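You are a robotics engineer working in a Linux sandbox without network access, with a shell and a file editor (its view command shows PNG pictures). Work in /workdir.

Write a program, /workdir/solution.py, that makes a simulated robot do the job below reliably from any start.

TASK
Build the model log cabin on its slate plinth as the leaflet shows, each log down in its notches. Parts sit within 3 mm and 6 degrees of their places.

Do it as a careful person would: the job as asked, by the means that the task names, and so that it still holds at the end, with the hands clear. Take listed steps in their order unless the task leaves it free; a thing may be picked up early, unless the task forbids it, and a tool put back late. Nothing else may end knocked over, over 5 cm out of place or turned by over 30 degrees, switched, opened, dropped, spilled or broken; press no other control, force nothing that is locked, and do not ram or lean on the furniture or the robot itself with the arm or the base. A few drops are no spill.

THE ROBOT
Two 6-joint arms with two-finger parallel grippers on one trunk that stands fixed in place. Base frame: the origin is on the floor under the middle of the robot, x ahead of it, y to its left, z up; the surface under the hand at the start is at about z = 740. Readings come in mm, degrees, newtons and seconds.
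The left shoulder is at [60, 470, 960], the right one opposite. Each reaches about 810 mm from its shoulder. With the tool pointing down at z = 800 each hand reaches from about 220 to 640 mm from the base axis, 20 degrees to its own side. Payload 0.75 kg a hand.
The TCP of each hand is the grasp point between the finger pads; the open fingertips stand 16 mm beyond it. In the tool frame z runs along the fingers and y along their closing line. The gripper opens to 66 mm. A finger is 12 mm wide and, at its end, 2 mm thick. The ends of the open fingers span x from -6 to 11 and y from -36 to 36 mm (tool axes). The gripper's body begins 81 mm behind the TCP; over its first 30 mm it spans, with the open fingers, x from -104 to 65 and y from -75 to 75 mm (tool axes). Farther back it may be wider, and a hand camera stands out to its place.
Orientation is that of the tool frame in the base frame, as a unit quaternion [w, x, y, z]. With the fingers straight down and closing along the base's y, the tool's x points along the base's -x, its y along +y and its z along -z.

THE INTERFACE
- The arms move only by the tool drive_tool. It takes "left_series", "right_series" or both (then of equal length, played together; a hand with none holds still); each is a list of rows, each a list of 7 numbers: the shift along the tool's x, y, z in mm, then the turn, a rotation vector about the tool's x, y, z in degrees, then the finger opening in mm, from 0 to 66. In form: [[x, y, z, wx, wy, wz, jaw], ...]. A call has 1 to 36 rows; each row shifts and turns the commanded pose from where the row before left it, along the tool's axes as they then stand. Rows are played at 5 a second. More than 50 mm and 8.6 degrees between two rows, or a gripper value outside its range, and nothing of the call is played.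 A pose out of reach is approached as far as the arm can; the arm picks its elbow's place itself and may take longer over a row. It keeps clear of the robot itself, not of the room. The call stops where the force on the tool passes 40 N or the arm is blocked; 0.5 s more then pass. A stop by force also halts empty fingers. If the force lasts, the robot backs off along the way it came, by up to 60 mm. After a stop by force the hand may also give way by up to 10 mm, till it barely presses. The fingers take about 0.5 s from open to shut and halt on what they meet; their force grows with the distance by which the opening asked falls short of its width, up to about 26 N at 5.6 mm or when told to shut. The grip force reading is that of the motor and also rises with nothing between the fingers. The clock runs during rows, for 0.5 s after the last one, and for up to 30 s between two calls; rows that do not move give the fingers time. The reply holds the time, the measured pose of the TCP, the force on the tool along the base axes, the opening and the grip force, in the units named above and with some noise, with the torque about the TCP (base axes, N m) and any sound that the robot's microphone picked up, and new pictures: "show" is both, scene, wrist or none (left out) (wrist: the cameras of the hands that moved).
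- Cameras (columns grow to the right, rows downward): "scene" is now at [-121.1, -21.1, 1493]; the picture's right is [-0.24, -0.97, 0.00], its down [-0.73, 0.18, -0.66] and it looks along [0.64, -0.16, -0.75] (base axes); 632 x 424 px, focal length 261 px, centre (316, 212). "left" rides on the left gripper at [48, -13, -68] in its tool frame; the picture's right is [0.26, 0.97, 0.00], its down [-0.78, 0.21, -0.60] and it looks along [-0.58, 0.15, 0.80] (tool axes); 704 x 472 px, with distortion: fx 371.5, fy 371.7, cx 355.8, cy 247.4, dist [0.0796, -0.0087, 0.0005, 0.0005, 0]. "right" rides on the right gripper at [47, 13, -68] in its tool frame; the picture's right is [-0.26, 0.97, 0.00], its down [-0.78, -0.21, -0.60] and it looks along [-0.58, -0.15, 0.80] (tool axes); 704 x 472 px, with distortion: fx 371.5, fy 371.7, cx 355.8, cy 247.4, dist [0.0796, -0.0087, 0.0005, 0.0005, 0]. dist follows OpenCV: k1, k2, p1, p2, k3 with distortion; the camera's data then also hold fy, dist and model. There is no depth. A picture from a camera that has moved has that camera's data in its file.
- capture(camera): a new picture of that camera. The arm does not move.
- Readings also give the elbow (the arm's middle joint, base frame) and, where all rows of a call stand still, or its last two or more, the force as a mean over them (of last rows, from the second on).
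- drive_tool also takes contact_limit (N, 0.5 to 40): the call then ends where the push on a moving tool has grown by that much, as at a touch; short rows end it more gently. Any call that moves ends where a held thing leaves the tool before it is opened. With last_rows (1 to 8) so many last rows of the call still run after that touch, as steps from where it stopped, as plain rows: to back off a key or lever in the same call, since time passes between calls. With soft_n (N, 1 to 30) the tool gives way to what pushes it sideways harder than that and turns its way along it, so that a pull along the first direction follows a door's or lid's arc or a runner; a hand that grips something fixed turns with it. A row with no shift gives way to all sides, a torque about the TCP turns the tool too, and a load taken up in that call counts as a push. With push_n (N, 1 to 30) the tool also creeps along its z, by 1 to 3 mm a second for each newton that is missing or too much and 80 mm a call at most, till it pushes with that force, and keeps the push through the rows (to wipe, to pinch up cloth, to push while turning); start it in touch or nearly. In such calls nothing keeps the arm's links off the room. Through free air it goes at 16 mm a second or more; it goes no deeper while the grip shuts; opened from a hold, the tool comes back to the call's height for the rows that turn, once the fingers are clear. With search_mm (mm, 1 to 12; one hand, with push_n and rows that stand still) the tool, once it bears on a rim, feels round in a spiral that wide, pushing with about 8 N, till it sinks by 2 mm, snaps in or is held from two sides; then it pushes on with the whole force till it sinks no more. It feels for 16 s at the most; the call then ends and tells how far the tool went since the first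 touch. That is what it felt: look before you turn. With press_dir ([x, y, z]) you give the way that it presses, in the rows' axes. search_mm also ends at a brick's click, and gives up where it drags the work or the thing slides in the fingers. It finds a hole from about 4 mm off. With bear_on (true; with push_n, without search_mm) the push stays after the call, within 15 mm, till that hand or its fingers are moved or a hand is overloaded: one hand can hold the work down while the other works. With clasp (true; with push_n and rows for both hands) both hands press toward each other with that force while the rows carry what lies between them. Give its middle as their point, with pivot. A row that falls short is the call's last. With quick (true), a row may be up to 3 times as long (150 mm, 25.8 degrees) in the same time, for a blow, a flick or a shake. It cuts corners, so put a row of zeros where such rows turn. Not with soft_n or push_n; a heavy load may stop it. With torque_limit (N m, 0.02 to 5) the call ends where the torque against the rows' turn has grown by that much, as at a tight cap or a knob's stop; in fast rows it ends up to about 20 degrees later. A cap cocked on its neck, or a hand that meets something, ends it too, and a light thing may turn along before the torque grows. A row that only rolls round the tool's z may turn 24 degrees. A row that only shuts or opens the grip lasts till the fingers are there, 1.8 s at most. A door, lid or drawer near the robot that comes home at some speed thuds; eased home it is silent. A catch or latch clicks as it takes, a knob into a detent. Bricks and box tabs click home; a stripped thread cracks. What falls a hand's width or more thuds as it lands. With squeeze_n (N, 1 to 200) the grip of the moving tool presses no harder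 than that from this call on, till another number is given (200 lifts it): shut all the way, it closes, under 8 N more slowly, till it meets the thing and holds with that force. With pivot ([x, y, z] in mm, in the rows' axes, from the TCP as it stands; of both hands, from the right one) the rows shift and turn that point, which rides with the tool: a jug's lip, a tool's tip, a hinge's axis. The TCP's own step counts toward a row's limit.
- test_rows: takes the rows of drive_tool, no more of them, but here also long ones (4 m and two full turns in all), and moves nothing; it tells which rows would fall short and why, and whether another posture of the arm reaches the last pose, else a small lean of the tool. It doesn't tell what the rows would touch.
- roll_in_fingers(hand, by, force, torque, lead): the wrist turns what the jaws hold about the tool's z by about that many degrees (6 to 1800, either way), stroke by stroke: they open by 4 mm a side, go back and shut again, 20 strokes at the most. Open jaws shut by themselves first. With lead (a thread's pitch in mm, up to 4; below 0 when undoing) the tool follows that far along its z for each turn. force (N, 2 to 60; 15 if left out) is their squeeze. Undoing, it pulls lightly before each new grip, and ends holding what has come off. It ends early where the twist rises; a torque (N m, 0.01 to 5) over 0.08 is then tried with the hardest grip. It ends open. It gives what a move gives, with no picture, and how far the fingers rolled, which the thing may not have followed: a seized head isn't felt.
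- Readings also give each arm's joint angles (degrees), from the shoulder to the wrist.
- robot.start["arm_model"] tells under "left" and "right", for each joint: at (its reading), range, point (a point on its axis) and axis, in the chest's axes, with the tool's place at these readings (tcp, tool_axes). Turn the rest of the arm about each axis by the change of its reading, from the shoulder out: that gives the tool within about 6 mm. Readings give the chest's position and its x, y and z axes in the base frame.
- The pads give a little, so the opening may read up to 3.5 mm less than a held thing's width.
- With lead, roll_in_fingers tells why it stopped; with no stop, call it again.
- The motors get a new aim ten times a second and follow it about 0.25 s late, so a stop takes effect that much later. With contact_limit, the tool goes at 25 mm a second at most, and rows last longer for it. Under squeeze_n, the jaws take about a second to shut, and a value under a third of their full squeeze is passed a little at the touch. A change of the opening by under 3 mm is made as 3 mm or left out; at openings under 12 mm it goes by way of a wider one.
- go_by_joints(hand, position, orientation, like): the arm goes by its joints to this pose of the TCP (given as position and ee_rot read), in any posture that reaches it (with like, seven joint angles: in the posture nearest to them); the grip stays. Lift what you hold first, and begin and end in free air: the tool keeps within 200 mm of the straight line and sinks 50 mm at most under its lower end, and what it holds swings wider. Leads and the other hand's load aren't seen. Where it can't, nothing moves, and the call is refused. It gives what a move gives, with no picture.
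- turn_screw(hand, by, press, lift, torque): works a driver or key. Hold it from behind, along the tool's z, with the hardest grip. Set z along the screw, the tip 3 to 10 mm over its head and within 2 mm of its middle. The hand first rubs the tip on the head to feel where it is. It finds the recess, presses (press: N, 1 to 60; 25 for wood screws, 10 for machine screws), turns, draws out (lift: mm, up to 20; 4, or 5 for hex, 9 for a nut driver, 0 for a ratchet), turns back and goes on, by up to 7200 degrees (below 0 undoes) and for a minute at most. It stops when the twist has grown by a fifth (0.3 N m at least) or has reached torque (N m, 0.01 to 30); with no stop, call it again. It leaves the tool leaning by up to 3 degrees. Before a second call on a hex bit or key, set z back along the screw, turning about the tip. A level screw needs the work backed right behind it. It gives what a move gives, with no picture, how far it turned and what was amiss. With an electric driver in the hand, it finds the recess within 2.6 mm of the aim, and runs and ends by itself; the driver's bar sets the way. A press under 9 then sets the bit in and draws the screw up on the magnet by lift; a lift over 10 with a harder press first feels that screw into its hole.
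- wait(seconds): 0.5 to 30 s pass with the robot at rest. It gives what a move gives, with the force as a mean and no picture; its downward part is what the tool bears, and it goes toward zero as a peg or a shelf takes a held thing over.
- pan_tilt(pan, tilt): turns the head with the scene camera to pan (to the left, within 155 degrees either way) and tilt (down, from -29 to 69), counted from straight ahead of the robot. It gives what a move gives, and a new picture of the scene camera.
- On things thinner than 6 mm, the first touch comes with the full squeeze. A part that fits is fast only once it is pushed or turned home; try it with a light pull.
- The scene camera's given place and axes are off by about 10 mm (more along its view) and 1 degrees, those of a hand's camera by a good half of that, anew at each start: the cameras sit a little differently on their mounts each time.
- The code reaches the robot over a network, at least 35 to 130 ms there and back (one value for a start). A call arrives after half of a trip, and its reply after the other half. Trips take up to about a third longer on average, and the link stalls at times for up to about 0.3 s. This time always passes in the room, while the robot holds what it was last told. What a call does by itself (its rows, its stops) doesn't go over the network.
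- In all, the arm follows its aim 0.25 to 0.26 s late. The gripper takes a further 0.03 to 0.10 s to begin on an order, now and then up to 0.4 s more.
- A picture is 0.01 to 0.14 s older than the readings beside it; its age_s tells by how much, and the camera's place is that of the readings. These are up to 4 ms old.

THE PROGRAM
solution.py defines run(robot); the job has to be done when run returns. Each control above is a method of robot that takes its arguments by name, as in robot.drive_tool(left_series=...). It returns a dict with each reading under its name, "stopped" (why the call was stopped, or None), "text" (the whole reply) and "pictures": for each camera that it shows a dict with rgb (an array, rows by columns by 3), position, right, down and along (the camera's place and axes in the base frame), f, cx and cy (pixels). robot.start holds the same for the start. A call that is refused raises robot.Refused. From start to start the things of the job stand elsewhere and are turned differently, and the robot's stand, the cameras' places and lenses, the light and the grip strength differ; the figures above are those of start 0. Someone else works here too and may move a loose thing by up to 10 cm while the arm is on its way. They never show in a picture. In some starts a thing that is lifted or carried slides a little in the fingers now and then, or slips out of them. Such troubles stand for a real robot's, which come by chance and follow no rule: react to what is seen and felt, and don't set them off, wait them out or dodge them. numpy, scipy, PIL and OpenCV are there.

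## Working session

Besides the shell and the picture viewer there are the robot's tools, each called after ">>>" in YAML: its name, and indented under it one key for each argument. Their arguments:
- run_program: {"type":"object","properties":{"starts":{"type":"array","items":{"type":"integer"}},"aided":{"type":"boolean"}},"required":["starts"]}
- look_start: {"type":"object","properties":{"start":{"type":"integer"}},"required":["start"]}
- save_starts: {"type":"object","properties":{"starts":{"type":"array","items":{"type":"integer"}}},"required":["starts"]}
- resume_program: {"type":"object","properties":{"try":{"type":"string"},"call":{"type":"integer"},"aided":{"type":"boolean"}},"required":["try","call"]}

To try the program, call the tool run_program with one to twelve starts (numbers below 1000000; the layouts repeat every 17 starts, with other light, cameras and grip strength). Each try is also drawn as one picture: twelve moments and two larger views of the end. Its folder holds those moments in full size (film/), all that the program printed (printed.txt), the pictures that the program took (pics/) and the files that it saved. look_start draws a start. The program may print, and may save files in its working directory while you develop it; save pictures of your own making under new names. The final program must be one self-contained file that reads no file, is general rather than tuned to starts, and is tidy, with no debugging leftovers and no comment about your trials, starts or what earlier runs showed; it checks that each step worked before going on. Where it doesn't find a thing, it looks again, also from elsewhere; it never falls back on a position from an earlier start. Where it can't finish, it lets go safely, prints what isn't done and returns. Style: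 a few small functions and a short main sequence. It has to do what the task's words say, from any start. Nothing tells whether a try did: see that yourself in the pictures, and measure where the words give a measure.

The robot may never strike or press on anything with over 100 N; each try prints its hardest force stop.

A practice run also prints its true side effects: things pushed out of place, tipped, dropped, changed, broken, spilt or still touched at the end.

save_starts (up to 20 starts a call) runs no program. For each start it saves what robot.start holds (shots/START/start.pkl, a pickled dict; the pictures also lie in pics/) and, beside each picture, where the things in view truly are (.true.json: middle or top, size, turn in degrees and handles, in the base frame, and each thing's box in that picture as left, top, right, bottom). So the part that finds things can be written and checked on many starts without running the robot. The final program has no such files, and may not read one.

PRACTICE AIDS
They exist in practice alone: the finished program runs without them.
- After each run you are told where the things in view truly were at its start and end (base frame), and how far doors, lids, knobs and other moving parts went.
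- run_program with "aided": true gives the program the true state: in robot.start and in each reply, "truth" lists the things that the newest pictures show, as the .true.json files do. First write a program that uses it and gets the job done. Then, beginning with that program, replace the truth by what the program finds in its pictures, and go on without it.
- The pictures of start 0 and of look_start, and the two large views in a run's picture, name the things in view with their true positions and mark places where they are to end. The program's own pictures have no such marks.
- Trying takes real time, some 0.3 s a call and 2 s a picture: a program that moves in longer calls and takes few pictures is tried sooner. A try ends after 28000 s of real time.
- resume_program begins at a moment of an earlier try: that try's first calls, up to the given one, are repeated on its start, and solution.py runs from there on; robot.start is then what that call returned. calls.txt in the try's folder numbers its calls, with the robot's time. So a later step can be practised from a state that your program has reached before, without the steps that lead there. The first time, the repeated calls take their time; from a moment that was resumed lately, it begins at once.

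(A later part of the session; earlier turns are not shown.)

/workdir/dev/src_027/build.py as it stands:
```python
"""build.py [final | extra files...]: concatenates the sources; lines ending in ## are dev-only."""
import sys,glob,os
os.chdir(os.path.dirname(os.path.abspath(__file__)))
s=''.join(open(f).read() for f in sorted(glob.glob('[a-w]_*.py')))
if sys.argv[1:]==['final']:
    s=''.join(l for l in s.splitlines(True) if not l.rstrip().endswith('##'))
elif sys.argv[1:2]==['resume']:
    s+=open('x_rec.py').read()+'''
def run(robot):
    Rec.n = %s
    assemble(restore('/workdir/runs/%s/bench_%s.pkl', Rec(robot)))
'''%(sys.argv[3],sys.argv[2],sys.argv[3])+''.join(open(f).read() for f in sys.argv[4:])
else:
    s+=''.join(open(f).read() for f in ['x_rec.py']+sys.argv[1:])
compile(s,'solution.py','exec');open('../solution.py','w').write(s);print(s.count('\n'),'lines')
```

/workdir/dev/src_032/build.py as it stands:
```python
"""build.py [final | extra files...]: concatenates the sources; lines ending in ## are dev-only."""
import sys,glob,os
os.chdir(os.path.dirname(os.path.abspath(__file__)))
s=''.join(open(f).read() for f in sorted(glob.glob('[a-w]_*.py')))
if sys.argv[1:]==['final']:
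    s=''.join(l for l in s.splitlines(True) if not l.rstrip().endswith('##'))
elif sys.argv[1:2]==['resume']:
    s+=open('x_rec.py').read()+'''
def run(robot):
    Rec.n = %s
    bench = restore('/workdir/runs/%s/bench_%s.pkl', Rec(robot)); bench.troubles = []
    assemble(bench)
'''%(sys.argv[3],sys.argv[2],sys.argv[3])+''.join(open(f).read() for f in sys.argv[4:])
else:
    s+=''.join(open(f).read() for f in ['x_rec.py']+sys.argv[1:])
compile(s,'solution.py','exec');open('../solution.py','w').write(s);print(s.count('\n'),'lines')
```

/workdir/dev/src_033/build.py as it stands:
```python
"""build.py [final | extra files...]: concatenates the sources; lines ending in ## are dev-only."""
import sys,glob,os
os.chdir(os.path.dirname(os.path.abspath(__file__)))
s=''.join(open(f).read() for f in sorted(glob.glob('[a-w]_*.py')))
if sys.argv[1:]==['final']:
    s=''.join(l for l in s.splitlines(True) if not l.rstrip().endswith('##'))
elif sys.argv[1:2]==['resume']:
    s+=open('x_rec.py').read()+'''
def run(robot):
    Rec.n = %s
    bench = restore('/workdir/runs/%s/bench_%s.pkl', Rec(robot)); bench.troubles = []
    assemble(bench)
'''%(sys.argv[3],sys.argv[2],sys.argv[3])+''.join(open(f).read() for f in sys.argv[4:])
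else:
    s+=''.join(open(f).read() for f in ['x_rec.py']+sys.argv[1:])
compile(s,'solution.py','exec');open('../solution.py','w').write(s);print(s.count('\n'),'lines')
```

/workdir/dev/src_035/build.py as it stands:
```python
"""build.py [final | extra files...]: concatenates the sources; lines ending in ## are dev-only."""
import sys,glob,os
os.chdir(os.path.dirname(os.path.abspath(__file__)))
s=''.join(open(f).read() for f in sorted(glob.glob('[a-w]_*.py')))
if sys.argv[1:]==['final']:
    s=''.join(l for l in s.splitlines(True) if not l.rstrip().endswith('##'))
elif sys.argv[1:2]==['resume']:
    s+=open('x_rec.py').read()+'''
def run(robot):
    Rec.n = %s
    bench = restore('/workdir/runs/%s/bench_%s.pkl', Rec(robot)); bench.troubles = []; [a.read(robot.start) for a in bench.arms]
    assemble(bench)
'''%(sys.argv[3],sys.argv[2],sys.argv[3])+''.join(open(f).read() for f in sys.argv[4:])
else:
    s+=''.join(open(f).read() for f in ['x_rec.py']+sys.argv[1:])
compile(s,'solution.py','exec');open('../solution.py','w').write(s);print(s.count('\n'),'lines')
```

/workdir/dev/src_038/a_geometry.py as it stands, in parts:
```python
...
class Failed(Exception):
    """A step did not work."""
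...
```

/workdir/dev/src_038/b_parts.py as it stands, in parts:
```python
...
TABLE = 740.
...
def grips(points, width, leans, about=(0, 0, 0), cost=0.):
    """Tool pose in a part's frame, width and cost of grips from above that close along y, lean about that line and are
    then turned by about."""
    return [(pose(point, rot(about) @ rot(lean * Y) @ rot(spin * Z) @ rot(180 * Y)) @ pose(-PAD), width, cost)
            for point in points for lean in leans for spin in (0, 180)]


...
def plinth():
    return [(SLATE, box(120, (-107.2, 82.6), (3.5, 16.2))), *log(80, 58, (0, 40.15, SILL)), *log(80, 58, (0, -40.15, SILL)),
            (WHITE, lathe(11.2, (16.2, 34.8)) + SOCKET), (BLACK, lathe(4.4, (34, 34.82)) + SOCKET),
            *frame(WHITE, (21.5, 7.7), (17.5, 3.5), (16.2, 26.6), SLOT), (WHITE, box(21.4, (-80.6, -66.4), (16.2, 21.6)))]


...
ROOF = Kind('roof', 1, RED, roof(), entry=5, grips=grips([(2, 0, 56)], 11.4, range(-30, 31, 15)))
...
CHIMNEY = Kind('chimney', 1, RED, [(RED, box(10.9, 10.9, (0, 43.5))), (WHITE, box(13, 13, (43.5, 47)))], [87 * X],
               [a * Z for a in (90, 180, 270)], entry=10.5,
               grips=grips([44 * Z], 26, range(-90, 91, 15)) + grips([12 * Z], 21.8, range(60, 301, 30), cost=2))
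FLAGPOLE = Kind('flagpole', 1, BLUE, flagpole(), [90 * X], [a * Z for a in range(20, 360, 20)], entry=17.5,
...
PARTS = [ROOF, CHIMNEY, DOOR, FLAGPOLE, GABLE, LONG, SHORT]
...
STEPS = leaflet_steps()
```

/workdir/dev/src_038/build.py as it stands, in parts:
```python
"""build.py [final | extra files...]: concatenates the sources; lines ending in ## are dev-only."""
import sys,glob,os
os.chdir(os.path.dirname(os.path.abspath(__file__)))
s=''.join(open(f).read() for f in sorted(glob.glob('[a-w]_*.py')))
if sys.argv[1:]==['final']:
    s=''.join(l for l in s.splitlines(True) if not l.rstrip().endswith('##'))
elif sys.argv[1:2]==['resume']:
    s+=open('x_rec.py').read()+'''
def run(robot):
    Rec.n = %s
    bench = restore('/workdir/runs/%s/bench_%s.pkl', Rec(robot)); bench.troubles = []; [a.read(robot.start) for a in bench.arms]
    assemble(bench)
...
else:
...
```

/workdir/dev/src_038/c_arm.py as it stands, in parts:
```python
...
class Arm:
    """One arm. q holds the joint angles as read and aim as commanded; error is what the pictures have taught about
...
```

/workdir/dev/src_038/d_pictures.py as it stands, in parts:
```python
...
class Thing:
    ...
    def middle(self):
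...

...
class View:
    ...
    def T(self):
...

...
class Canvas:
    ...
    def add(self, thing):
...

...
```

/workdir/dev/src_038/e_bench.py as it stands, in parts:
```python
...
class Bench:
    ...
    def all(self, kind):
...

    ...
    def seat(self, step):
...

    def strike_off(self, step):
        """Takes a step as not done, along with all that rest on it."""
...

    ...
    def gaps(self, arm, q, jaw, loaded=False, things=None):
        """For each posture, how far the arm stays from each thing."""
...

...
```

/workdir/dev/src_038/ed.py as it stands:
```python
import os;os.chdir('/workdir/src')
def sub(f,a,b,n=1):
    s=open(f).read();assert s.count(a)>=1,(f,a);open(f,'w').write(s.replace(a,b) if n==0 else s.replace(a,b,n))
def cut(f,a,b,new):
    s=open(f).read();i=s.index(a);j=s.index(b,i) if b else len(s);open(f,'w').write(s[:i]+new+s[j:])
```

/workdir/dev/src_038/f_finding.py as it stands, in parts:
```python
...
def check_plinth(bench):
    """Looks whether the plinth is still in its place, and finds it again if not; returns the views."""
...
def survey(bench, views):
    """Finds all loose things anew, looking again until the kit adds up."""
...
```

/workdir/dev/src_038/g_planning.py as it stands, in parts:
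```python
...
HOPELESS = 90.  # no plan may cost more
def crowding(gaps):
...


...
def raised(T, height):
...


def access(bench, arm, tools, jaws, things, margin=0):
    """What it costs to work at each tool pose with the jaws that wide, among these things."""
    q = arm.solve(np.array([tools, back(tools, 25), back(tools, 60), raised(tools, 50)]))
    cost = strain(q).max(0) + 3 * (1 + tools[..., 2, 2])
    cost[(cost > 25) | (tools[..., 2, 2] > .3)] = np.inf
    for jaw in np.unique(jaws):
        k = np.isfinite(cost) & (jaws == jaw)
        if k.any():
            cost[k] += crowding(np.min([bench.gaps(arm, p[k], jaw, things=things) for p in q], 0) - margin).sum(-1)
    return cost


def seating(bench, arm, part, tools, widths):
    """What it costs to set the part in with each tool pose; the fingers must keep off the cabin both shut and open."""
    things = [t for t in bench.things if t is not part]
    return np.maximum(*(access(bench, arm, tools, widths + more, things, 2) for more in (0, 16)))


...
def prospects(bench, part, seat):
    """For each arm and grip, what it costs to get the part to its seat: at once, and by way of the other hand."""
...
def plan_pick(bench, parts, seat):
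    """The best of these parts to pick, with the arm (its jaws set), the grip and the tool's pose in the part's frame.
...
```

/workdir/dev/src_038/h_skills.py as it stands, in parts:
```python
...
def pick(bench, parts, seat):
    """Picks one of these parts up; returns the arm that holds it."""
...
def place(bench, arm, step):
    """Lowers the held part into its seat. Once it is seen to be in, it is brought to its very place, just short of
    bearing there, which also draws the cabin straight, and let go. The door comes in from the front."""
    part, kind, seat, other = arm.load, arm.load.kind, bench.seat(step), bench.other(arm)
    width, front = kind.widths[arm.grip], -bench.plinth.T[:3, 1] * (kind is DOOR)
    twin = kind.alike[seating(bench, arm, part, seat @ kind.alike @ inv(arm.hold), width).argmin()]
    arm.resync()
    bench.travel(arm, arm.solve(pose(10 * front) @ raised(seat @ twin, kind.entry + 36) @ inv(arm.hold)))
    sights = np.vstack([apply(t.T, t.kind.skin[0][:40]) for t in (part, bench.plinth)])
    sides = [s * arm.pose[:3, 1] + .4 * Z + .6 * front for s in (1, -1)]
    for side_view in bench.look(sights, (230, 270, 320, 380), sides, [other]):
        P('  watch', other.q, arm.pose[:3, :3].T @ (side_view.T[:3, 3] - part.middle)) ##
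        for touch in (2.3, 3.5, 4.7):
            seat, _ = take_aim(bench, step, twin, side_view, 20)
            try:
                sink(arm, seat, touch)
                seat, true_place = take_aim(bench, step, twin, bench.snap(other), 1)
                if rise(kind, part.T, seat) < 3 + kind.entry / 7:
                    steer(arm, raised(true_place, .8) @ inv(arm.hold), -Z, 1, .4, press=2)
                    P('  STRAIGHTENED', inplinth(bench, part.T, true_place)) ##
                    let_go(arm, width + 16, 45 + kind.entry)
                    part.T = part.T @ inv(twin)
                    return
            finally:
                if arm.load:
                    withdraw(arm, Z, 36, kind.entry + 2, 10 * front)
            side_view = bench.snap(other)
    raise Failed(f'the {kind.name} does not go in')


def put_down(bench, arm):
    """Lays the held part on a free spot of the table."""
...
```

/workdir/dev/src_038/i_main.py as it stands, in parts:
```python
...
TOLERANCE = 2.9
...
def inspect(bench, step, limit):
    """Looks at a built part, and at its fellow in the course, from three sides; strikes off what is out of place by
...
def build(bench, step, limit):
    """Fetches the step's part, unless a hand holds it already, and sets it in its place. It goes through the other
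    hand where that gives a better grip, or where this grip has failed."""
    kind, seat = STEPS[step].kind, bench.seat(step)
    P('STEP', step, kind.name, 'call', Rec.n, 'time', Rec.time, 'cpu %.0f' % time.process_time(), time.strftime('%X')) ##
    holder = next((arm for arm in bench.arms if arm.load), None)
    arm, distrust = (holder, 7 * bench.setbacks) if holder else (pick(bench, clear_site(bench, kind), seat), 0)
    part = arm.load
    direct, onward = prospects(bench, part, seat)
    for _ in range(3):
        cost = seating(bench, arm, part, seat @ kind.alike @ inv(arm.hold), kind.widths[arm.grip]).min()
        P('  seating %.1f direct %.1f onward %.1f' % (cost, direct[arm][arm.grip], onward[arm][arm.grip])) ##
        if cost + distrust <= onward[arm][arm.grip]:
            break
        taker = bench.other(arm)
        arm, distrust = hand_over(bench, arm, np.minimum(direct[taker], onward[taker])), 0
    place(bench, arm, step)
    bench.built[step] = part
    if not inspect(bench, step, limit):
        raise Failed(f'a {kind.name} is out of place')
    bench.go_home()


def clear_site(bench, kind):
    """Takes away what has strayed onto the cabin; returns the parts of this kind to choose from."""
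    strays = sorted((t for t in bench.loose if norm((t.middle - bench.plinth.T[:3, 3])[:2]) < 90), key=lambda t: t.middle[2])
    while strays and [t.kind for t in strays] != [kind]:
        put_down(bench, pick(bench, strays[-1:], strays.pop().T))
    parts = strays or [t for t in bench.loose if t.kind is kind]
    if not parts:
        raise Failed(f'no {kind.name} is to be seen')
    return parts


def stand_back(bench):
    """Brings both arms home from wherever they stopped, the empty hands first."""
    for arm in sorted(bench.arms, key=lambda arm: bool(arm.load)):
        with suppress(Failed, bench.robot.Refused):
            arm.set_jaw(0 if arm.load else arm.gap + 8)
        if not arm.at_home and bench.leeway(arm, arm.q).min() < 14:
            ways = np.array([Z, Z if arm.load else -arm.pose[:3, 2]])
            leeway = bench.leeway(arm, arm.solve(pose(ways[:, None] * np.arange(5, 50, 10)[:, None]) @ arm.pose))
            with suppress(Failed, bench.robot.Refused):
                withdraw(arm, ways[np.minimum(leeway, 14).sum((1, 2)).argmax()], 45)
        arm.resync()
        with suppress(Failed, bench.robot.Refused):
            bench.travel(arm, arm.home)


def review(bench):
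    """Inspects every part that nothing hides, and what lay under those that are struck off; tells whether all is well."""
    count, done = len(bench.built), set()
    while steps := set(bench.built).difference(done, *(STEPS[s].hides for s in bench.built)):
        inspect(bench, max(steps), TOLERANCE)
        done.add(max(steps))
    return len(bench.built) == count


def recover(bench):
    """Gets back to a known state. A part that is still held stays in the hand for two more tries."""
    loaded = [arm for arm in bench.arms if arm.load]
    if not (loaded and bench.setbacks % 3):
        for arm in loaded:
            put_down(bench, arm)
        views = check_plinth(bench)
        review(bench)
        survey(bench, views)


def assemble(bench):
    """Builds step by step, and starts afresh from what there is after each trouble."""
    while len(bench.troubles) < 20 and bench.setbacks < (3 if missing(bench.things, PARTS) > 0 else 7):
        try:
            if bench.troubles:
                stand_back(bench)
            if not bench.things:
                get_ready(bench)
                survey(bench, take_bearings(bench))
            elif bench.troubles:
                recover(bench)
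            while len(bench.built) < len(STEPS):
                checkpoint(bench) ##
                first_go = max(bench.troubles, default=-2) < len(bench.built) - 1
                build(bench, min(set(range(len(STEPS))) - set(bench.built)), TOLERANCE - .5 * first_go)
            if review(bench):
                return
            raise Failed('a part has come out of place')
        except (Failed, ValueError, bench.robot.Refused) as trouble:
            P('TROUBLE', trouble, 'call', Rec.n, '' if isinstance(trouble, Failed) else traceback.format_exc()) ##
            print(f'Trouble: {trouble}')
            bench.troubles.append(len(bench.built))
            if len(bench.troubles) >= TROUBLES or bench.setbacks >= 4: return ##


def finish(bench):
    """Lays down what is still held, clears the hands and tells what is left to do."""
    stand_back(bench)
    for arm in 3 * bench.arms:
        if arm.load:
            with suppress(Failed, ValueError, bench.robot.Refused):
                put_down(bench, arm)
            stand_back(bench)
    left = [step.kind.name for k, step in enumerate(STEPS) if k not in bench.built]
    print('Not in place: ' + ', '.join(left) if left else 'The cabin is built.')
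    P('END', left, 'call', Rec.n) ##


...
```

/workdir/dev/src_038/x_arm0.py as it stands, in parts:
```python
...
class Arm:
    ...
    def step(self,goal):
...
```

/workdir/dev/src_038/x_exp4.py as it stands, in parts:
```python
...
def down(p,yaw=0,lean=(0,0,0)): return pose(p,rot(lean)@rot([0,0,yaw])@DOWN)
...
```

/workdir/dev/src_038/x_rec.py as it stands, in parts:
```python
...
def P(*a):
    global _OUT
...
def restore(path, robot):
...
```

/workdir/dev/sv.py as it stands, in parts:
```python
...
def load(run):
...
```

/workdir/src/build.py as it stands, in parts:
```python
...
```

```bash
cd /workdir/src; cat > /tmp/e1.py <<'E'
import sys; sys.path.insert(0,'/workdir/src')
from ed import *
sub('g_planning.py','''def access(bench, arm, tools, jaws, things, margin=0):
    """What it costs to work at each tool pose with the jaws that wide, among these things."""''','''def access(bench, arm, tools, jaws, things, penalty=crowding):
    """What it costs to work at each tool pose with the jaws that wide, among these things."""''')
sub('g_planning.py','''cost[k] += crowding(np.min([bench.gaps(arm, p[k], jaw, things=things) for p in q], 0) - margin).sum(-1)''',
 '''cost[k] += penalty(np.min([bench.gaps(arm, p[k], jaw, things=things) for p in q], 0)).sum(-1)''')
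sub('g_planning.py','''    things = [t for t in bench.things if t is not part]
    return np.maximum(*(access(bench, arm, tools, widths + more, things, 2) for more in (0, 16)))''','''    def penalty(gaps):
        return np.where(gaps > -1.5, crowding(gaps - 2), np.inf)
    things = [t for t in bench.things if t is not part]
    return np.maximum(*(access(bench, arm, tools, widths + more, things, penalty) for more in (0, 16)))''')
sub('h_skills.py','''    twin = kind.alike[seating(bench, arm, part, seat @ kind.alike @ inv(arm.hold), width).argmin()]
''','''    costs = seating(bench, arm, part, seat @ kind.alike @ inv(arm.hold), width)
    if costs.min() > HOPELESS:
        raise Failed(f'there is no room to set the {kind.name} in')
    twin = kind.alike[costs.argmin()]
''')
cut('i_main.py','def clear_site','def stand_back','''def clear_site(bench, spared):
    """Takes away what has strayed onto the cabin, but for a last part of a spared kind; returns what is left."""
    strays = sorted((t for t in bench.loose if norm((t.middle - bench.plinth.T[:3, 3])[:2]) < 90), key=lambda t: t.middle[2])
    while len(strays) > 1 or strays and strays[0].kind not in spared:
        part = strays.pop()
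        put_down(bench, pick(bench, [part], raised(part.T, TABLE + 160 - part.middle[2])))
    return strays


def fetch(bench, kind, seat):
    """Picks up a part of this kind for the seat; returns the arm that holds it."""
    parts = clear_site(bench, [kind]) or [t for t in bench.loose if t.kind is kind]
    if not parts:
        raise Failed(f'no {kind.name} is to be seen')
    return pick(bench, parts, seat)


''')
sub('i_main.py','(pick(bench, clear_site(bench, kind), seat), 0)','(fetch(bench, kind, seat), 0)')
cut('i_main.py','def review','def assemble','''def review(bench):
    """Inspects every part that nothing hides, and works its way down through those that are struck off."""
    count, done = len(bench.built), set()
    while steps := set(bench.built).difference(done, *(STEPS[s].hides for s in bench.built)):
        clear_site(bench, set(PARTS) - {ROOF})
        inspect(bench, max(steps), TOLERANCE)
        done.add(max(steps))
    if len(bench.built) < count:
        raise Failed('a part has come out of place')


def recover(bench):
    """Gets back to a known state. A part that is still held stays in the hand for two more tries."""
    loaded = [arm for arm in bench.arms if arm.load]
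    if not (loaded and bench.setbacks % 3):
        for arm in loaded:
            put_down(bench, arm)
        survey(bench, check_plinth(bench))
        review(bench)


''')
sub('i_main.py','''            if review(bench):
                return
            raise Failed('a part has come out of place')
''','''            review(bench)
            return
''')
E
python /tmp/e1.py; cp ../runs/038_start166/st/2017.pkl ../runs/038_start166/bench_2017.pkl
cat > x_tr.py <<'E'

_assemble = assemble
def assemble(bench):
    bench.troubles = [len(bench.built)] * 3
    try: _assemble(bench); finish(bench)
    except Exception: P('CRASH', traceback.format_exc())
TROUBLES = 14
E
python build.py resume 038_start166 2017 x_tr.py; sed -n 2015,2020p ../runs/038_start166/calls.txt | cut -c1-150; cat c_arm.py | sed -n 29,196p
```

```text
1723 lines
2015 2930.9 s drive_tool
2016 2931.1 s capture
2017 2931.3 s capture
2018 2933.5 s drive_tool
2019 2934.4 s go_by_joints
2020 2938.2 s drive_tool
class Arm:
    """One arm. q holds the joint angles as read and aim as commanded; error is what the pictures have taught about
    the arm's base, the zeros of its joints and the camera's mount."""

    def __init__(self, robot, name):
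        self.robot, self.name = robot, name
        model = robot.start['arm_model'][name]
        points = np.vstack([np.array(model['point'])[[1, 3, 5]], model['tcp']])
        self.shoulder = points[0] + robot.start['chest position']
        self.lengths = norm(np.diff(points, axis=0), axis=1)
        self.error, self.jaw = np.zeros(18), 66.
        self.load = self.grip = self.hold = None
        self.read(robot.start)
        self.aim = self.q
        self.mount = inv(self.pose) @ camera_pose(robot.start['pictures'][name])
        self.colours, self.balance = [], None
        self.home = self.ik(pose((340, .68 * self.shoulder[1], 980), rot(180 * Y)))

    def elbow_and_wrist(self, q):
        a = np.radians(q)[..., None]
        out = np.cos(a[..., 0, :]) * X + np.sin(a[..., 0, :]) * Y
        upper, fore = (np.sin(t) * out + np.cos(t) * Z for t in (a[..., 1, :], a[..., 1, :] + a[..., 2, :]))
        elbow = self.shoulder + self.lengths[0] * upper
        return elbow, elbow + self.lengths[1] * fore

    def fk(self, q):
        wrist = rot(q[..., 3:4] * X) @ rot(q[..., 4:5] * Y) @ rot(q[..., 5:] * X)
        R = rot(q[..., :1] * Z) @ rot((q[..., 1:2] + q[..., 2:3] - 90) * Y) @ wrist @ rot(90 * Y)
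        return pose(self.elbow_and_wrist(q)[1] + self.lengths[2] * R[..., 2], R)

    def ik(self, T):
        upper, fore, hand = self.lengths
        w = T[..., :3, 3] - hand * T[..., :3, 2] - self.shoulder
        bend = np.arccos(np.clip(((w ** 2).sum(-1) - upper ** 2 - fore ** 2) / (2 * upper * fore), -1, 1))
        lean = np.arctan2(norm(w[..., :2], axis=-1), w[..., 2]) - np.arctan2(fore * np.sin(bend), upper + fore * np.cos(bend))
        q = np.degrees(np.stack([np.arctan2(w[..., 1], w[..., 0]), lean, bend], -1))
        R = rot((90 - q[..., 1:2] - q[..., 2:]) * Y) @ rot(-q[..., :1] * Z) @ T[..., :3, :3] @ rot(-90 * Y)
        wrist = [np.arctan2(R[..., 1, 0], -R[..., 2, 0]), np.arccos(np.clip(R[..., 0, 0], -1, 1)),
                 np.arctan2(R[..., 0, 1], R[..., 0, 2])]
        return np.concatenate([q, np.degrees(np.stack(wrist, -1))], -1)

    def base(self, error):
        return nudge(pose(self.shoulder), error) @ pose(-self.shoulder)

    def camera(self, q, error):
        return self.base(error) @ self.fk(q + error[..., 6:12]) @ nudge(np.eye(4), error[..., 12:]) @ self.mount

    def tool(self, q):
        """Where the tool truly is at these readings."""
        return self.base(self.error) @ self.fk(q + self.error[6:12])

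    def solve(self, T):
        """The readings at which the tool truly is at T."""
        return self.ik(inv(self.base(self.error)) @ T) - self.error[6:12]

    @property
    def eye(self):
        return nudge(np.eye(4), self.error[12:]) @ self.mount

    @property
    def pose(self):
        return self.tool(self.q)

    @property
    def at_home(self):
        return norm(self.q - self.home) < 6

    def balls(self, q, gap, loaded=False):
        """Centres, for each posture, and radii of balls that cover the hand, the forearm and maybe the load."""
        hand = hand_balls(gap)
        if loaded and self.load:
            hand = np.vstack([hand, np.c_[apply(self.hold, self.load.kind.skin[0][:150]), np.full(150, 2)]])
        forearm = np.linspace(*self.elbow_and_wrist(q), 7, axis=-2)[..., 1:-1, :]
        return np.concatenate([apply(self.tool(q), hand[:, :3]), forearm], -2), np.r_[hand[:, 3], [40] * 5]

    def read(self, reply):
        facing = Rotation.from_quat(np.roll(reply[self.name + '_ee_rot'], -1)).as_matrix()
        self.q = self.ik(pose(reply[self.name + '_position'], facing))
        self.gap, self.joints = reply[self.name + '_finger_gap'], reply[self.name + '_joint angles']
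        if self.load:
            self.load.T = self.pose @ self.hold

    def ramp(self, postures, stride=45):
        """Steps, each short enough for one row, from the first of these postures through the others."""
        path = []
        for a, b in itertools.pairwise(postures):
            T = self.fk(np.linspace(a, b, 11))
            shift, swing = 10 * norm(offset(T[1:], T[:-1]).reshape(-1, 2, 3), axis=2).max(0)
            path += list(np.linspace(a, b, 2 + int(max(shift, 5.5 * swing, 4 * np.abs(b - a).max()) / stride))[1:])

    def straight(self, ends):
        """Postures between two ends that turn the wrist evenly and keep the tool near the straight line."""
        q, line = np.linspace(*ends, 5), np.linspace(*self.fk(ends)[:, :3, 3], 5)
        for _ in range(8):
            q[:, :3] += (self.ik(pose(line, self.fk(q)[:, :3, :3])) - q)[:, :3] / 2
        return q

    def rows(self, path):
        T = self.fk(np.array([self.aim, *path]))
        steps = offset(inv(T[:-1]) @ T[1:], np.eye(4)).round(5)
        return {self.name + '_series': np.c_[steps, np.full(len(path), self.jaw)].tolist()}

    def play(self, aims, stride=45):
        """Drives through these aims, and checks that nothing stopped the arm and that the load is still held."""
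        path = self.ramp([self.aim, *aims], stride)
        for first in range(0, len(path), 36):
            leg = path[first:first + 36]
            reply = self.robot.drive_tool(**self.rows(leg))
            self.read(reply)
            self.aim = self.q - SAG if reply['stopped'] else leg[-1]
            if reply['stopped']: P('STOPPED', reply['text']) ##
            if self.load and self.gap < self.load.kind.widths[self.grip] / 3:
                self.load = None
                raise Failed(f'the {self.name} hand lost its part')
            if reply['stopped']:
                raise Failed(f'the {self.name} arm stopped: {reply["stopped"]}')

    def move(self, postures):
        """Goes through these postures, allowing for sag and friction."""
        path = self.ramp([self.q, *postures], 40)
        aims = path - SAG + SLACK / 2 * np.tanh(5 * np.diff([self.q, *path], axis=0))
        self.play([*aims, aims[-1]])

    def set_jaw(self, gap):
        self.jaw = float(np.clip(gap, 0, 66))
        self.play([self.aim] * 2)

    def resync(self):
        """Makes sure that the robot's aim is the one reckoned here, which a stop or a row cut short leaves in doubt."""
        T = self.fk(self.aim)
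        facing = np.roll(Rotation.from_matrix(T[:3, :3]).as_quat(), 1).tolist()
        with suppress(self.robot.Refused):
            self.read(self.robot.go_by_joints(hand=self.name, position=T[:3, 3].tolist(), orientation=facing, like=self.joints))
            P('    resync', self.name, self.aim - self.q) ##

    def allows(self, postures):
        """Whether the robot would go through these postures without meeting itself."""
        path = self.ramp([self.aim, *postures])
        return not any('fall short' in key for key in self.robot.test_rows(**self.rows(path[::-len(path) // 30][::-1])))

    def to_go(self, goal, way, point):
        """How far a point of the tool has yet to go along the way, and the nudge that would bring it into line."""
        off = offset(goal @ pose(point), self.pose @ pose(point))
        return off[:3] @ way, off - np.r_[(off[:3] @ way) * way, 0, 0, 0]

    def take_up_slack(self, way):
        """Turns the aims of the big joints till each one that a move along the way needs has begun to follow."""
        onward = (self.solve(pose(way) @ self.pose) - self.q) * [1, 1, 1, 0, 0, 0]
        behind = np.sign(onward) * (np.abs(onward) > .06)
        for _ in range(12):
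            if not behind.any():
                break
            step, before = .2 * SLACK + np.maximum(behind * (self.q - SAG - self.aim), 0), self.q
            self.play([self.aim + step * behind])
            P('    slack', behind[:3], self.aim - self.q, self.pose[:3, 3]) ##
            behind *= behind * (self.q - before) < .4 * step

    def creep(self, step, off, point):
        """One short step that also makes up for a part of the nudge off. Friction holds the big joints back, so
        small errors are left to the wrist."""
        aim = self.tool(self.aim) @ pose(point)
        lever, axis = aim[:3, 3] - self.elbow_and_wrist(self.aim)[1], aim[:3, 2]
        spin = (off[3:] @ axis) * axis
        tilt = unit(off[3:] - spin) * max(norm(off[3:] - spin) - .6, 0)
        lean = .7 * np.degrees(np.cross(lever, off[:3])) / (lever @ lever)
        mend = .75 * off if norm(off[:3]) > 2.2 else .45 * np.r_[off[:3], spin + tilt + lean]
        self.play([self.solve(nudge(pose(step) @ aim, mend) @ pose(-point))], 8)
```

```bash
cd /workdir/src; cat > /tmp/e2.py <<'E'
import sys; sys.path.insert(0,'/workdir/src')
from ed import *
sub('e_bench.py','''    @property
    def setbacks(self):''','''    @property
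    def to_do(self):
        return [step for step in range(len(STEPS)) if step not in self.built]

    @property
    def setbacks(self):''')
sub('i_main.py','''    """Gets back to a known state. A part that is still held stays in the hand for two more tries."""
    loaded = [arm for arm in bench.arms if arm.load]
    if not (loaded and bench.setbacks % 3):''','''    """Gets back to a known state. The next part, if it is still held, stays in the hand for two more tries."""
    loaded = [arm for arm in bench.arms if arm.load]
    if not (len(loaded) == 1 and loaded[0].load.kind is STEPS[bench.to_do[0]].kind and bench.setbacks % 3):''')
sub('i_main.py','while len(bench.built) < len(STEPS):','while bench.to_do:')
sub('i_main.py','build(bench, min(set(range(len(STEPS))) - set(bench.built)), TOLERANCE','build(bench, bench.to_do[0], TOLERANCE')
sub('i_main.py','left = [step.kind.name for k, step in enumerate(STEPS) if k not in bench.built]','left = [STEPS[step].kind.name for step in bench.to_do]')
E
python /tmp/e2.py; python build.py resume 038_start166 2017 x_tr.py; cat ../dev/t64.py; cat > ../dev/t91.py <<'E'
import sys;sys.path.insert(0,'/workdir/dev')
from off import *
for c in (1699,):
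    b=restore(f'/workdir/runs/038_start166/bench_{c}.pkl',None)
    Arm.set_jaw=lambda s,g:None; Arm.allows=lambda s,p:True
    part,arm,grip,tool=plan_pick(b,b.all(CHIMNEY),b.seat(17))
    d,o=prospects(b,part,b.seat(17));print(d[arm][grip],o[arm][grip],b.to_do)
    for s in (16,15,14,13,11,10):
        part=b.built[s];b.strike_off(s);plan_pick(b,[part],raised(part.T,TABLE+160-part.middle[2]));b.things.remove(part)
E
cd ..; export OMP_NUM_THREADS=1 OPENBLAS_NUM_THREADS=1; python dev/t91.py
```

```text
1727 lines
import sys,re;sys.path.insert(0,'/workdir/dev')
from t47 import *
# smoke test of build/place with stubbed vision
S.P=lambda *a:a[0][:4]!='    ' and print(*a)
run='032_start23';b=restore(f'/workdir/runs/{run}/bench_1383.pkl',None);Kin(b);b.troubles=[12]
a=b.arms[0];a.grip=3;a.hold=inv(DOOR.tools[0,3])
class V: pass
def snap(s,arm): v=V();v.arm=arm;v.T=arm.pose@arm.eye;return v
Bench.snap=snap
n=[0]
def ta(bench,step,twin,sv,tries):
    n[0]+=1
    if n[0]==4: raise Failed('x')
    return np.array([raised(bench.seat(step),-9*(n[0]==2))]*2)@twin
S.take_aim=ta;S.inspect=lambda *a:True
for k in range(2):
    try: build(b,12,2.9)
    except Failed as e: print('failed',e,inplinth(b,b.arms[0].load.T,b.seat(12)))
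print(b.built.keys(),[b.on_site(t) for t in b.loose])
plan right chimney [248.61 -81.6  750.89] cost 70.7 grip 25 jaw 33 [  66.78   39.49  101.9     5.17   38.1  -134.44] [-0.05 -0.02 -1.  ] cant 0
3.6710348932158263 18.02008373310018 [17, 18]
plan right roof [ 411.02 -214.11  825.88] cost 0.9 grip 5 jaw 27 [ 34.09  29.21  87.63   2.67  60.37 -49.96] [-0. -0. -1.] cant 0
plan right long log [ 410.4  -214.75  850.98] cost 1.1 grip 5 jaw 36 [ 34.15  32.2   89.6    2.99  55.59 -49.48] [-0.01  0.   -1.  ] cant 0
plan right gable [ 412.96 -156.43  817.22] cost 0.9 grip 5 jaw 35 [39.68 39.63 80.26  2.33 57.33 46.02] [ 0. -0. -1.] cant 0
plan right gable [ 408.52 -272.21  817.22] cost 0.9 grip 4 jaw 35 [26.66 28.91 98.42  2.94 49.68 32.6 ] [-0.  0. -1.] cant 0
plan right long log [ 369.86 -212.53  816.52] cost 4.1 grip 45 jaw 36 [ 33.64  27.78 105.21   2.34  43.92 -50.14] [ 0. -0. -1.] cant 0
plan right long log [ 449.72 -215.22  816.14] cost 2.5 grip 6 jaw 36 [ 36.17  47.8   71.28  -8.24  69.68 -43.67] [-0.05 -0.26 -0.96] cant 0
```

```bash
cd /workdir/src; python - <<'E'
import sys; sys.path.insert(0,'/workdir/src')
from ed import *
sub('b_parts.py',"grips([12 * Z], 21.8, range(60, 301, 30), cost=2))","grips([12 * Z, 23 * Z], 21.8, range(60, 301, 30), cost=4))")
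E
python build.py resume 038_start166 2017 x_tr.py; cd ..; export OMP_NUM_THREADS=1 OPENBLAS_NUM_THREADS=1; python dev/t91.py | head -2; cat dev/t81.py | head -40
```

```text
1727 lines
plan right chimney [248.61 -81.6  750.89] cost 21.5 grip 58 jaw 38 [  64.69   41.49   98.09    4.99   39.95 -136.35] [-0.05 -0.02 -1.  ] cant 0
15.337359381287557 37.92946202901815 [17, 18]
import sys;sys.path.insert(0,'/workdir/dev')
from off import *
ims=[]
for arg in sys.argv[1:]:
    run,c,kn=arg.split(':');c=int(c)
    b0=restore(f'/workdir/runs/{run}/bench_{c}.pkl',None);part=[t for t in b0.things if t.kind.name==kn][0]
    V=[view_at(run,n)[1] for n in shots(run) if c-80<n<=c]
    def sc(v):
        p=apply(inv(v.T),part.middle);uv=v.pixels(p);return norm(p)+1e3*(abs(uv[0]-352)>260 or not 60<uv[1]<280)
    for v in sorted(V,key=sc)[:2]:
        uv=v.pixels(apply(inv(v.T),part.middle));im=draw(v,b0.things,3);x,y=(uv*3).astype(int)
        im=cv2.copyMakeBorder(im,240,240,240,240,cv2.BORDER_CONSTANT);ims.append(im[y+40:y+440,x:x+480])
grid(ims,2,scale=1)
```

>>> resume_program:
  try: "038_start166"
  call: 2017
  aided: true

```text
start 166: the program ran to its end; ended at 5218 s after 1629 calls; force stops 0; side effects: none; picture: runs/039_start166/film.png
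truly, at the start (base frame, mm): cabin plinth middle [398.0, -229.0, 757.0], turned -91.0 degrees; short log middle [230.0, -438.0, 759.0], turned -90.0 degrees; long log middle [210.0, 176.0, 759.0], turned -91.0 degrees; short log middle [282.0, -438.0, 759.0], turned -90.0 degrees; long log middle [263.0, 218.0, 759.0], turned 100.0 degrees; short log middle [334.0, -438.0, 759.0], turned -90.0 degrees; long log middle [314.0, 174.0, 759.0], turned -91.0 degrees; short log middle [386.0, -438.0, 759.0], turned -90.0 degrees; long log middle [366.0, 173.0, 759.0], turned -91.0 degrees; short log middle [438.0, -438.0, 759.0], turned -90.0 degrees; long log middle [418.0, 172.0, 759.0], turned -91.0 degrees; short log middle [490.0, -438.0, 759.0], turned -90.0 degrees; long log middle [470.0, 171.0, 759.0], turned -91.0 degrees; gable middle [230.0, -592.0, 772.0], turned -90.0 degrees; gable middle [282.0, -592.0, 772.0], turned -90.0 degrees; long log middle [381.0, 50.0, 759.0], turned 172.0 degrees
truly, at the end (base frame, mm): cabin plinth middle [397.0, -229.0, 757.0], turned -91.0 degrees; short log middle [408.0, -287.0, 806.0], turned -1.0 degrees; long log middle [369.0, -229.0, 797.0], turned 89.0 degrees; short log middle [411.0, -171.0, 806.0], turned 179.0 degrees; long log middle [449.0, -230.0, 816.0], turned 89.0 degrees; short log middle [409.0, -171.0, 787.0], turned 179.0 degrees; long log middle [368.0, -227.0, 777.0], turned -91.0 degrees; short log middle [409.0, -287.0, 787.0], turned 179.0 degrees; long log middle [369.0, -229.0, 816.0], turned -91.0 degrees; short log middle [408.0, -287.0, 767.0], turned 179.0 degrees; long log middle [449.0, -230.0, 797.0], turned 89.0 degrees; short log middle [410.0, -171.0, 767.0], turned 179.0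 degrees; long log middle [410.0, -229.0, 851.0], turned 89.0 degrees; gable middle [411.0, -171.0, 839.0], turned -1.0 degrees; long log middle [448.0, -229.0, 777.0], turned -91.0 degrees; toy door middle [351.0, -229.0, 786.0], turned -91.0 degrees
Trouble: a part has come out of place
The cabin is built.
```

```bash
cd /workdir; export OMP_NUM_THREADS=1 OPENBLAS_NUM_THREADS=1; python dev/score.py 039; grep "INSPECT\|TROUBLE\|^survey\|^plan" runs/039_start166/out.txt | cut -c1-175 | head -42; cat dev/score.py
```

```text
039_start166 L13 END [] call 3646 | retries [] | straightened 13 | passes 0
   MINE - - - - 1.2 2.9 1.1 0.5 0.7 0.8 1.4 0.2 0.2 0.3 1.1 0.9 0.2 0.6 0.5
   TRUE 0.5 0.5 1.7 1.9 0.8 1.4 0.6 0.6 0.7 1.0 0.8 0.8 - 1.3 1.2 0.9 - - - | yaw<=0 tilt<=0
   -1:a part has come out of place call 2558
survey leaflet 0.82 | chimney 0.78 | flagpole 0.74
INSPECT 16 roof 0.79 0.80 [-5.79 -4.23 -0.18 -0.08 -0.   -1.69] off 7.1 rise -0.1 call 2109
plan right roof [ 406.54 -208.4   825.86] cost 0.9 grip 5 jaw 27 [ 35.09  29.12  87.79   2.66  60.27 -47.3 ] [-0.  0. -1.] cant 0
INSPECT 15 long log 0.71 0.74 [-4.26 -3.42  0.19 -0.36  0.01 -1.33] off 5.5 rise 0.3 call 2156
INSPECT 13 gable 0.77 0.78 [-4.62 -5.73  0.21 -0.29  0.13 -1.88] off 7.2 rise 0.5 call 2162
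INSPECT 14 gable 0.78 0.78 [-4.9  -2.09  0.06  0.11 -0.22 -1.8 ] off 5.4 rise 0.2 call 2162
plan right long log [ 408.15 -210.9   850.97] cost 1.1 grip 5 jaw 36 [ 34.8   32.27  89.5    2.87  55.63 -48.18] [-0.01  0.   -1.  ] cant 0
plan right gable [ 404.23 -268.59  817.39] cost 0.9 grip 4 jaw 35 [27.37 28.75 98.63  3.02 49.95 34.79] [-0.01  0.   -1.  ] cant 0
INSPECT 12 door 0.70 0.80 [-0.11 -1.03 -0.31 -0.65 -0.14  0.38] off 0.8 rise -0.2 call 2256
INSPECT 10 long log 0.78 0.75 [-2.76 -4.25 -0.48 -2.97 -0.27 -1.55] off 5.1 rise 0.5 call 2262
INSPECT 11 long log 0.79 0.75 [-4.97 -4.01  0.02  0.75  0.16 -1.45] off 6.4 rise 0.4 call 2262
plan right gable [ 411.75 -152.49  817.2 ] cost 0.9 grip 5 jaw 35 [40.18 39.91 79.77  2.27 57.56 47.92] [ 0. -0. -1.] cant 0
plan right long log [ 367.84 -209.    816.42] cost 4.1 grip 84 jaw 36 [ 34.45  27.55 105.65   2.08  43.29 -47.91] [ 0.01  0.   -1.  ] cant 0
INSPECT 8 short log 0.78 0.80 [-2.85 -4.37  0.35  0.14 -0.03 -1.25] off 5.2 rise 0.5 call 2364
INSPECT 9 short log 0.80 0.80 [-2.88 -2.19  0.15  0.07 -0.38 -1.19] off 3.6 rise 0.3 call 2364
plan right long log [ 447.78 -213.89  815.85] cost 1.3 grip 5 jaw 36 [ 31.03  42.22  80.21   4.27  57.38 -52.48] [-0.05 -0.   -1.  ] cant 0
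plan right short log [ 405.57 -270.38  806.81] cost 1.0 grip 5 jaw 36 [ 27.26  32.26 100.08   2.53  44.73  34.37] [ 0. -0. -1.] cant 0
INSPECT 6 long log 0.79 0.79 [-0.84 -3.17  0.12 -0.07  0.01 -1.34] off 3.3 rise 0.1 call 2456
INSPECT 7 long log 0.75 0.79 [-2.95 -3.36 -0.15  0.84 -0.   -0.94] off 4.5 rise -0.0 call 2456
plan right short log [ 411.6  -154.48  806.46] cost 1.1 grip 4 jaw 36 [40.03 42.78 81.3   2.11 53.34 47.29] [-0.   -0.01 -1.  ] cant 0
plan right long log [ 448.79 -215.69  796.5 ] cost 1.0 grip 4 jaw 36 [ 31.41  42.8   83.56   2.67  50.89 -51.49] [-0. -0. -1.] cant 0
INSPECT 4 short log 0.79 0.78 [-0.94 -3.35  0.43 -0.04  0.17 -1.07] off 3.5 rise 0.5 call 2558
INSPECT 5 short log 0.75 0.78 [-0.81 -2.32  0.59 -0.08  0.03 -0.91] off 2.5 rise 0.7 call 2558
TROUBLE a part has come out of place call 2558 
survey short log 0.77 | long log 0.74 | leaflet 0.78 | roof 0.76 | chimney 0.77 | flagpole 0.72 | gable 0.74 | gable 0.72 | short log 0.78 | long log 0.76 | long log 0.79 | sh
plan right long log [ 365.86 -211.42  796.14] cost 5.1 grip 47 jaw 36 [ 26.47  27.29 113.    26.11  32.02 -76.3 ] [ 0.    0.26 -0.97] cant 0
INSPECT 12 door 0.78 0.77 [-0.01 -0.45  0.11 -0.67 -0.14 -0.37] off 0.2 rise 0.2 call 2677
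INSPECT 5 short log 0.78 0.80 [-1.35 -2.41  0.2  -0.21  0.33 -1.25] off 2.8 rise 0.5 call 2683
plan right short log [ 404.47 -270.8   786.71] cost 1.8 grip 4 jaw 36 [ 26.45  34.43 101.59   4.76  40.35  31.34] [ 0.    0.03 -1.  ] cant 0
INSPECT 5 short log 0.79 0.78 [-1.81 -2.18  0.52 -0.06  0.21 -1.7 ] off 2.9 rise 0.6 call 2755
INSPECT 4 short log 0.80 0.78 [-1.12 -0.27  0.37 -0.   -0.36  0.03] off 1.2 rise 0.4 call 2755
plan right long log [ 492.42 -600.7   758.65] cost 1.1 grip 4 jaw 36 [-20.21  48.04  83.04   3.44  46.21  63.25] [ 0. -0. -1.] cant 0
INSPECT 6 long log 0.77 0.78 [ 0.36 -0.92  0.14  0.11 -0.2   0.01] off 1.0 rise 0.4 call 2822
plan right long log [301.25  36.42 767.33] cost 6.0 grip 47 jaw 36 [ 60.42  50.25  75.75   8.77  43.28 -27.07] [-0.    0.16 -0.99] cant 0
INSPECT 6 long log 0.75 0.75 [ 0.34 -1.04  0.03 -0.48 -0.1   0.07] off 1.1 rise 0.2 call 2897
INSPECT 7 long log 0.76 0.75 [ 0.07 -0.43  0.23  0.21  0.04  0.28] off 0.5 rise 0.3 call 2897
plan right short log [ 508.68 -376.66  758.65] cost 1.1 grip 4 jaw 36 [  9.41  47.08  84.6    3.    45.43 -79.97] [-0.  0. -1.] cant 0
INSPECT 8 short log 0.79 0.76 [-0.39 -0.33  0.17 -0.55 -0.15 -0.01] off 0.5 rise 0.8 call 2966
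plan right short log [ 296.03 -547.71  758.65] cost 1.3 grip 5 jaw 36 [-23.34  24.28 130.75   4.02  22.29 -10.7 ] [ 0. -0. -1.] cant 0
INSPECT 8 short log 0.81 0.78 [-0.37 -0.46  0.36 -0.27 -0.08  0.04] off 0.7 rise 0.7 call 3036
INSPECT 9 short log 0.75 0.78 [-0.5  -0.57  0.24 -0.06 -0.3   0.02] off 0.8 rise 0.4 call 3036
plan right long log [271.29 173.32 758.65] cost 4.5 grip 9 jaw 36 [71.73 67.84 48.18  0.36 31.35  6.8 ] [ 0.17  0.47 -0.87] cant 0
"""score.py RUNPREFIX: summary per run: troubles, my final estimates, true errors (aided)"""
import sys,re,glob,pickle,numpy as np
def truth_errors(d):
    try: f=open(d+'/rec.pkl','rb')
    except OSError: return ''
    T=[]
    try:
        while True:
            n,k,r=pickle.load(f)
            if n=='capture' and 'truth' in r: T.append(r['truth'])
    except Exception: pass
    if not T: return ''
    seats={}
    for c in range(1,7):
        for j,s in enumerate((1,-1)): seats[2*c-2+j]=('short log',58*s,0,756.65+10*c,90) if c%2 else ('long log',0,40.15*s,756.65+10*c,0)
    seats|={12:('door',0,-58.7,786,0),13:('gable',58,0,840,90),14:('gable',-58,0,840,90),15:('long log',0,0,851.6,0),16:('roof',0,0,858,0),17:('chimney',52,0,900.3,0),18:('flag',-97.1,-84.4,823,None)}
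    out={}
    for t in T:
        p=[x for x in t if 'plinth' in x['name']]
        if not p: continue
        p=p[0];a=np.radians(p['yaw']);R=np.array([[np.cos(a),np.sin(a),0],[-np.sin(a),np.cos(a),0],[0,0,1]])
        for s,(name,x,y,z,yaw) in seats.items():
            for o in t:
                if name in o['name']:
                    e=R@(np.array(o['centre'])-[*p['centre'][:2],0])-[x,y+12.3,z]
                    if np.linalg.norm(e)<9: out[s]=(np.linalg.norm(e),0 if yaw is None else abs((o['yaw']-p['yaw']-yaw+45)%90-45),o['tilt'],e)
    return 'TRUE '+' '.join('%.1f'%out[s][0] if s in out else '-' for s in range(19))+' | yaw<=%d tilt<=%d'%(max(o[1] for o in out.values()),max(min(o[2],abs(180-o[2])) for o in out.values())) if out else ''
for d in sorted(glob.glob('/workdir/runs/%s*'%sys.argv[1]),key=lambda s:(s.split('_')[0],int(s.split('start')[-1]))):
    L=open(d+'/out.txt').read().splitlines();off={};step=-1;tr=[];retry=[];sunk=0
    for l in L:
        if l.startswith('STEP'): step=int(l.split()[1]);sunk=0
        if l.startswith('INSPECT'): off[int(l.split()[1])]=float(re.search(r'off (\S+)',l)[1])
        if l.startswith('TROUBLE'): tr.append('%d:%s'%(step,l[8:].replace('the ','').strip()[:70]))
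        if 'SUNK' in l:
            sunk+=1
            if sunk>1: retry.append(step)
    print(d.split('/')[-1],'L%d'%(int(d.split('start')[-1])%17),L[-1][:60],'| retries',retry,'| straightened',sum('STRAIGHT' in l for l in L),'| passes',sum(l.startswith('pass') for l in L))
    print('   MINE',' '.join('%.1f'%off[s] if s in off else '-' for s in range(19)))
    t=truth_errors(d)
    if t: print('  ',t)
    if tr: print('  ',' ; '.join(tr))
```

View /workdir/runs/039_start166/film.png

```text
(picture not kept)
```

```bash
cd /workdir
rm -rf dev/src_039; cp -r src dev/src_039; cd src; python build.py; df -h /workdir | tail -1; du -sh ../runs
```

```text
1715 lines
/dev/vda        252G   20G   62G  25% /
17G	../runs
```

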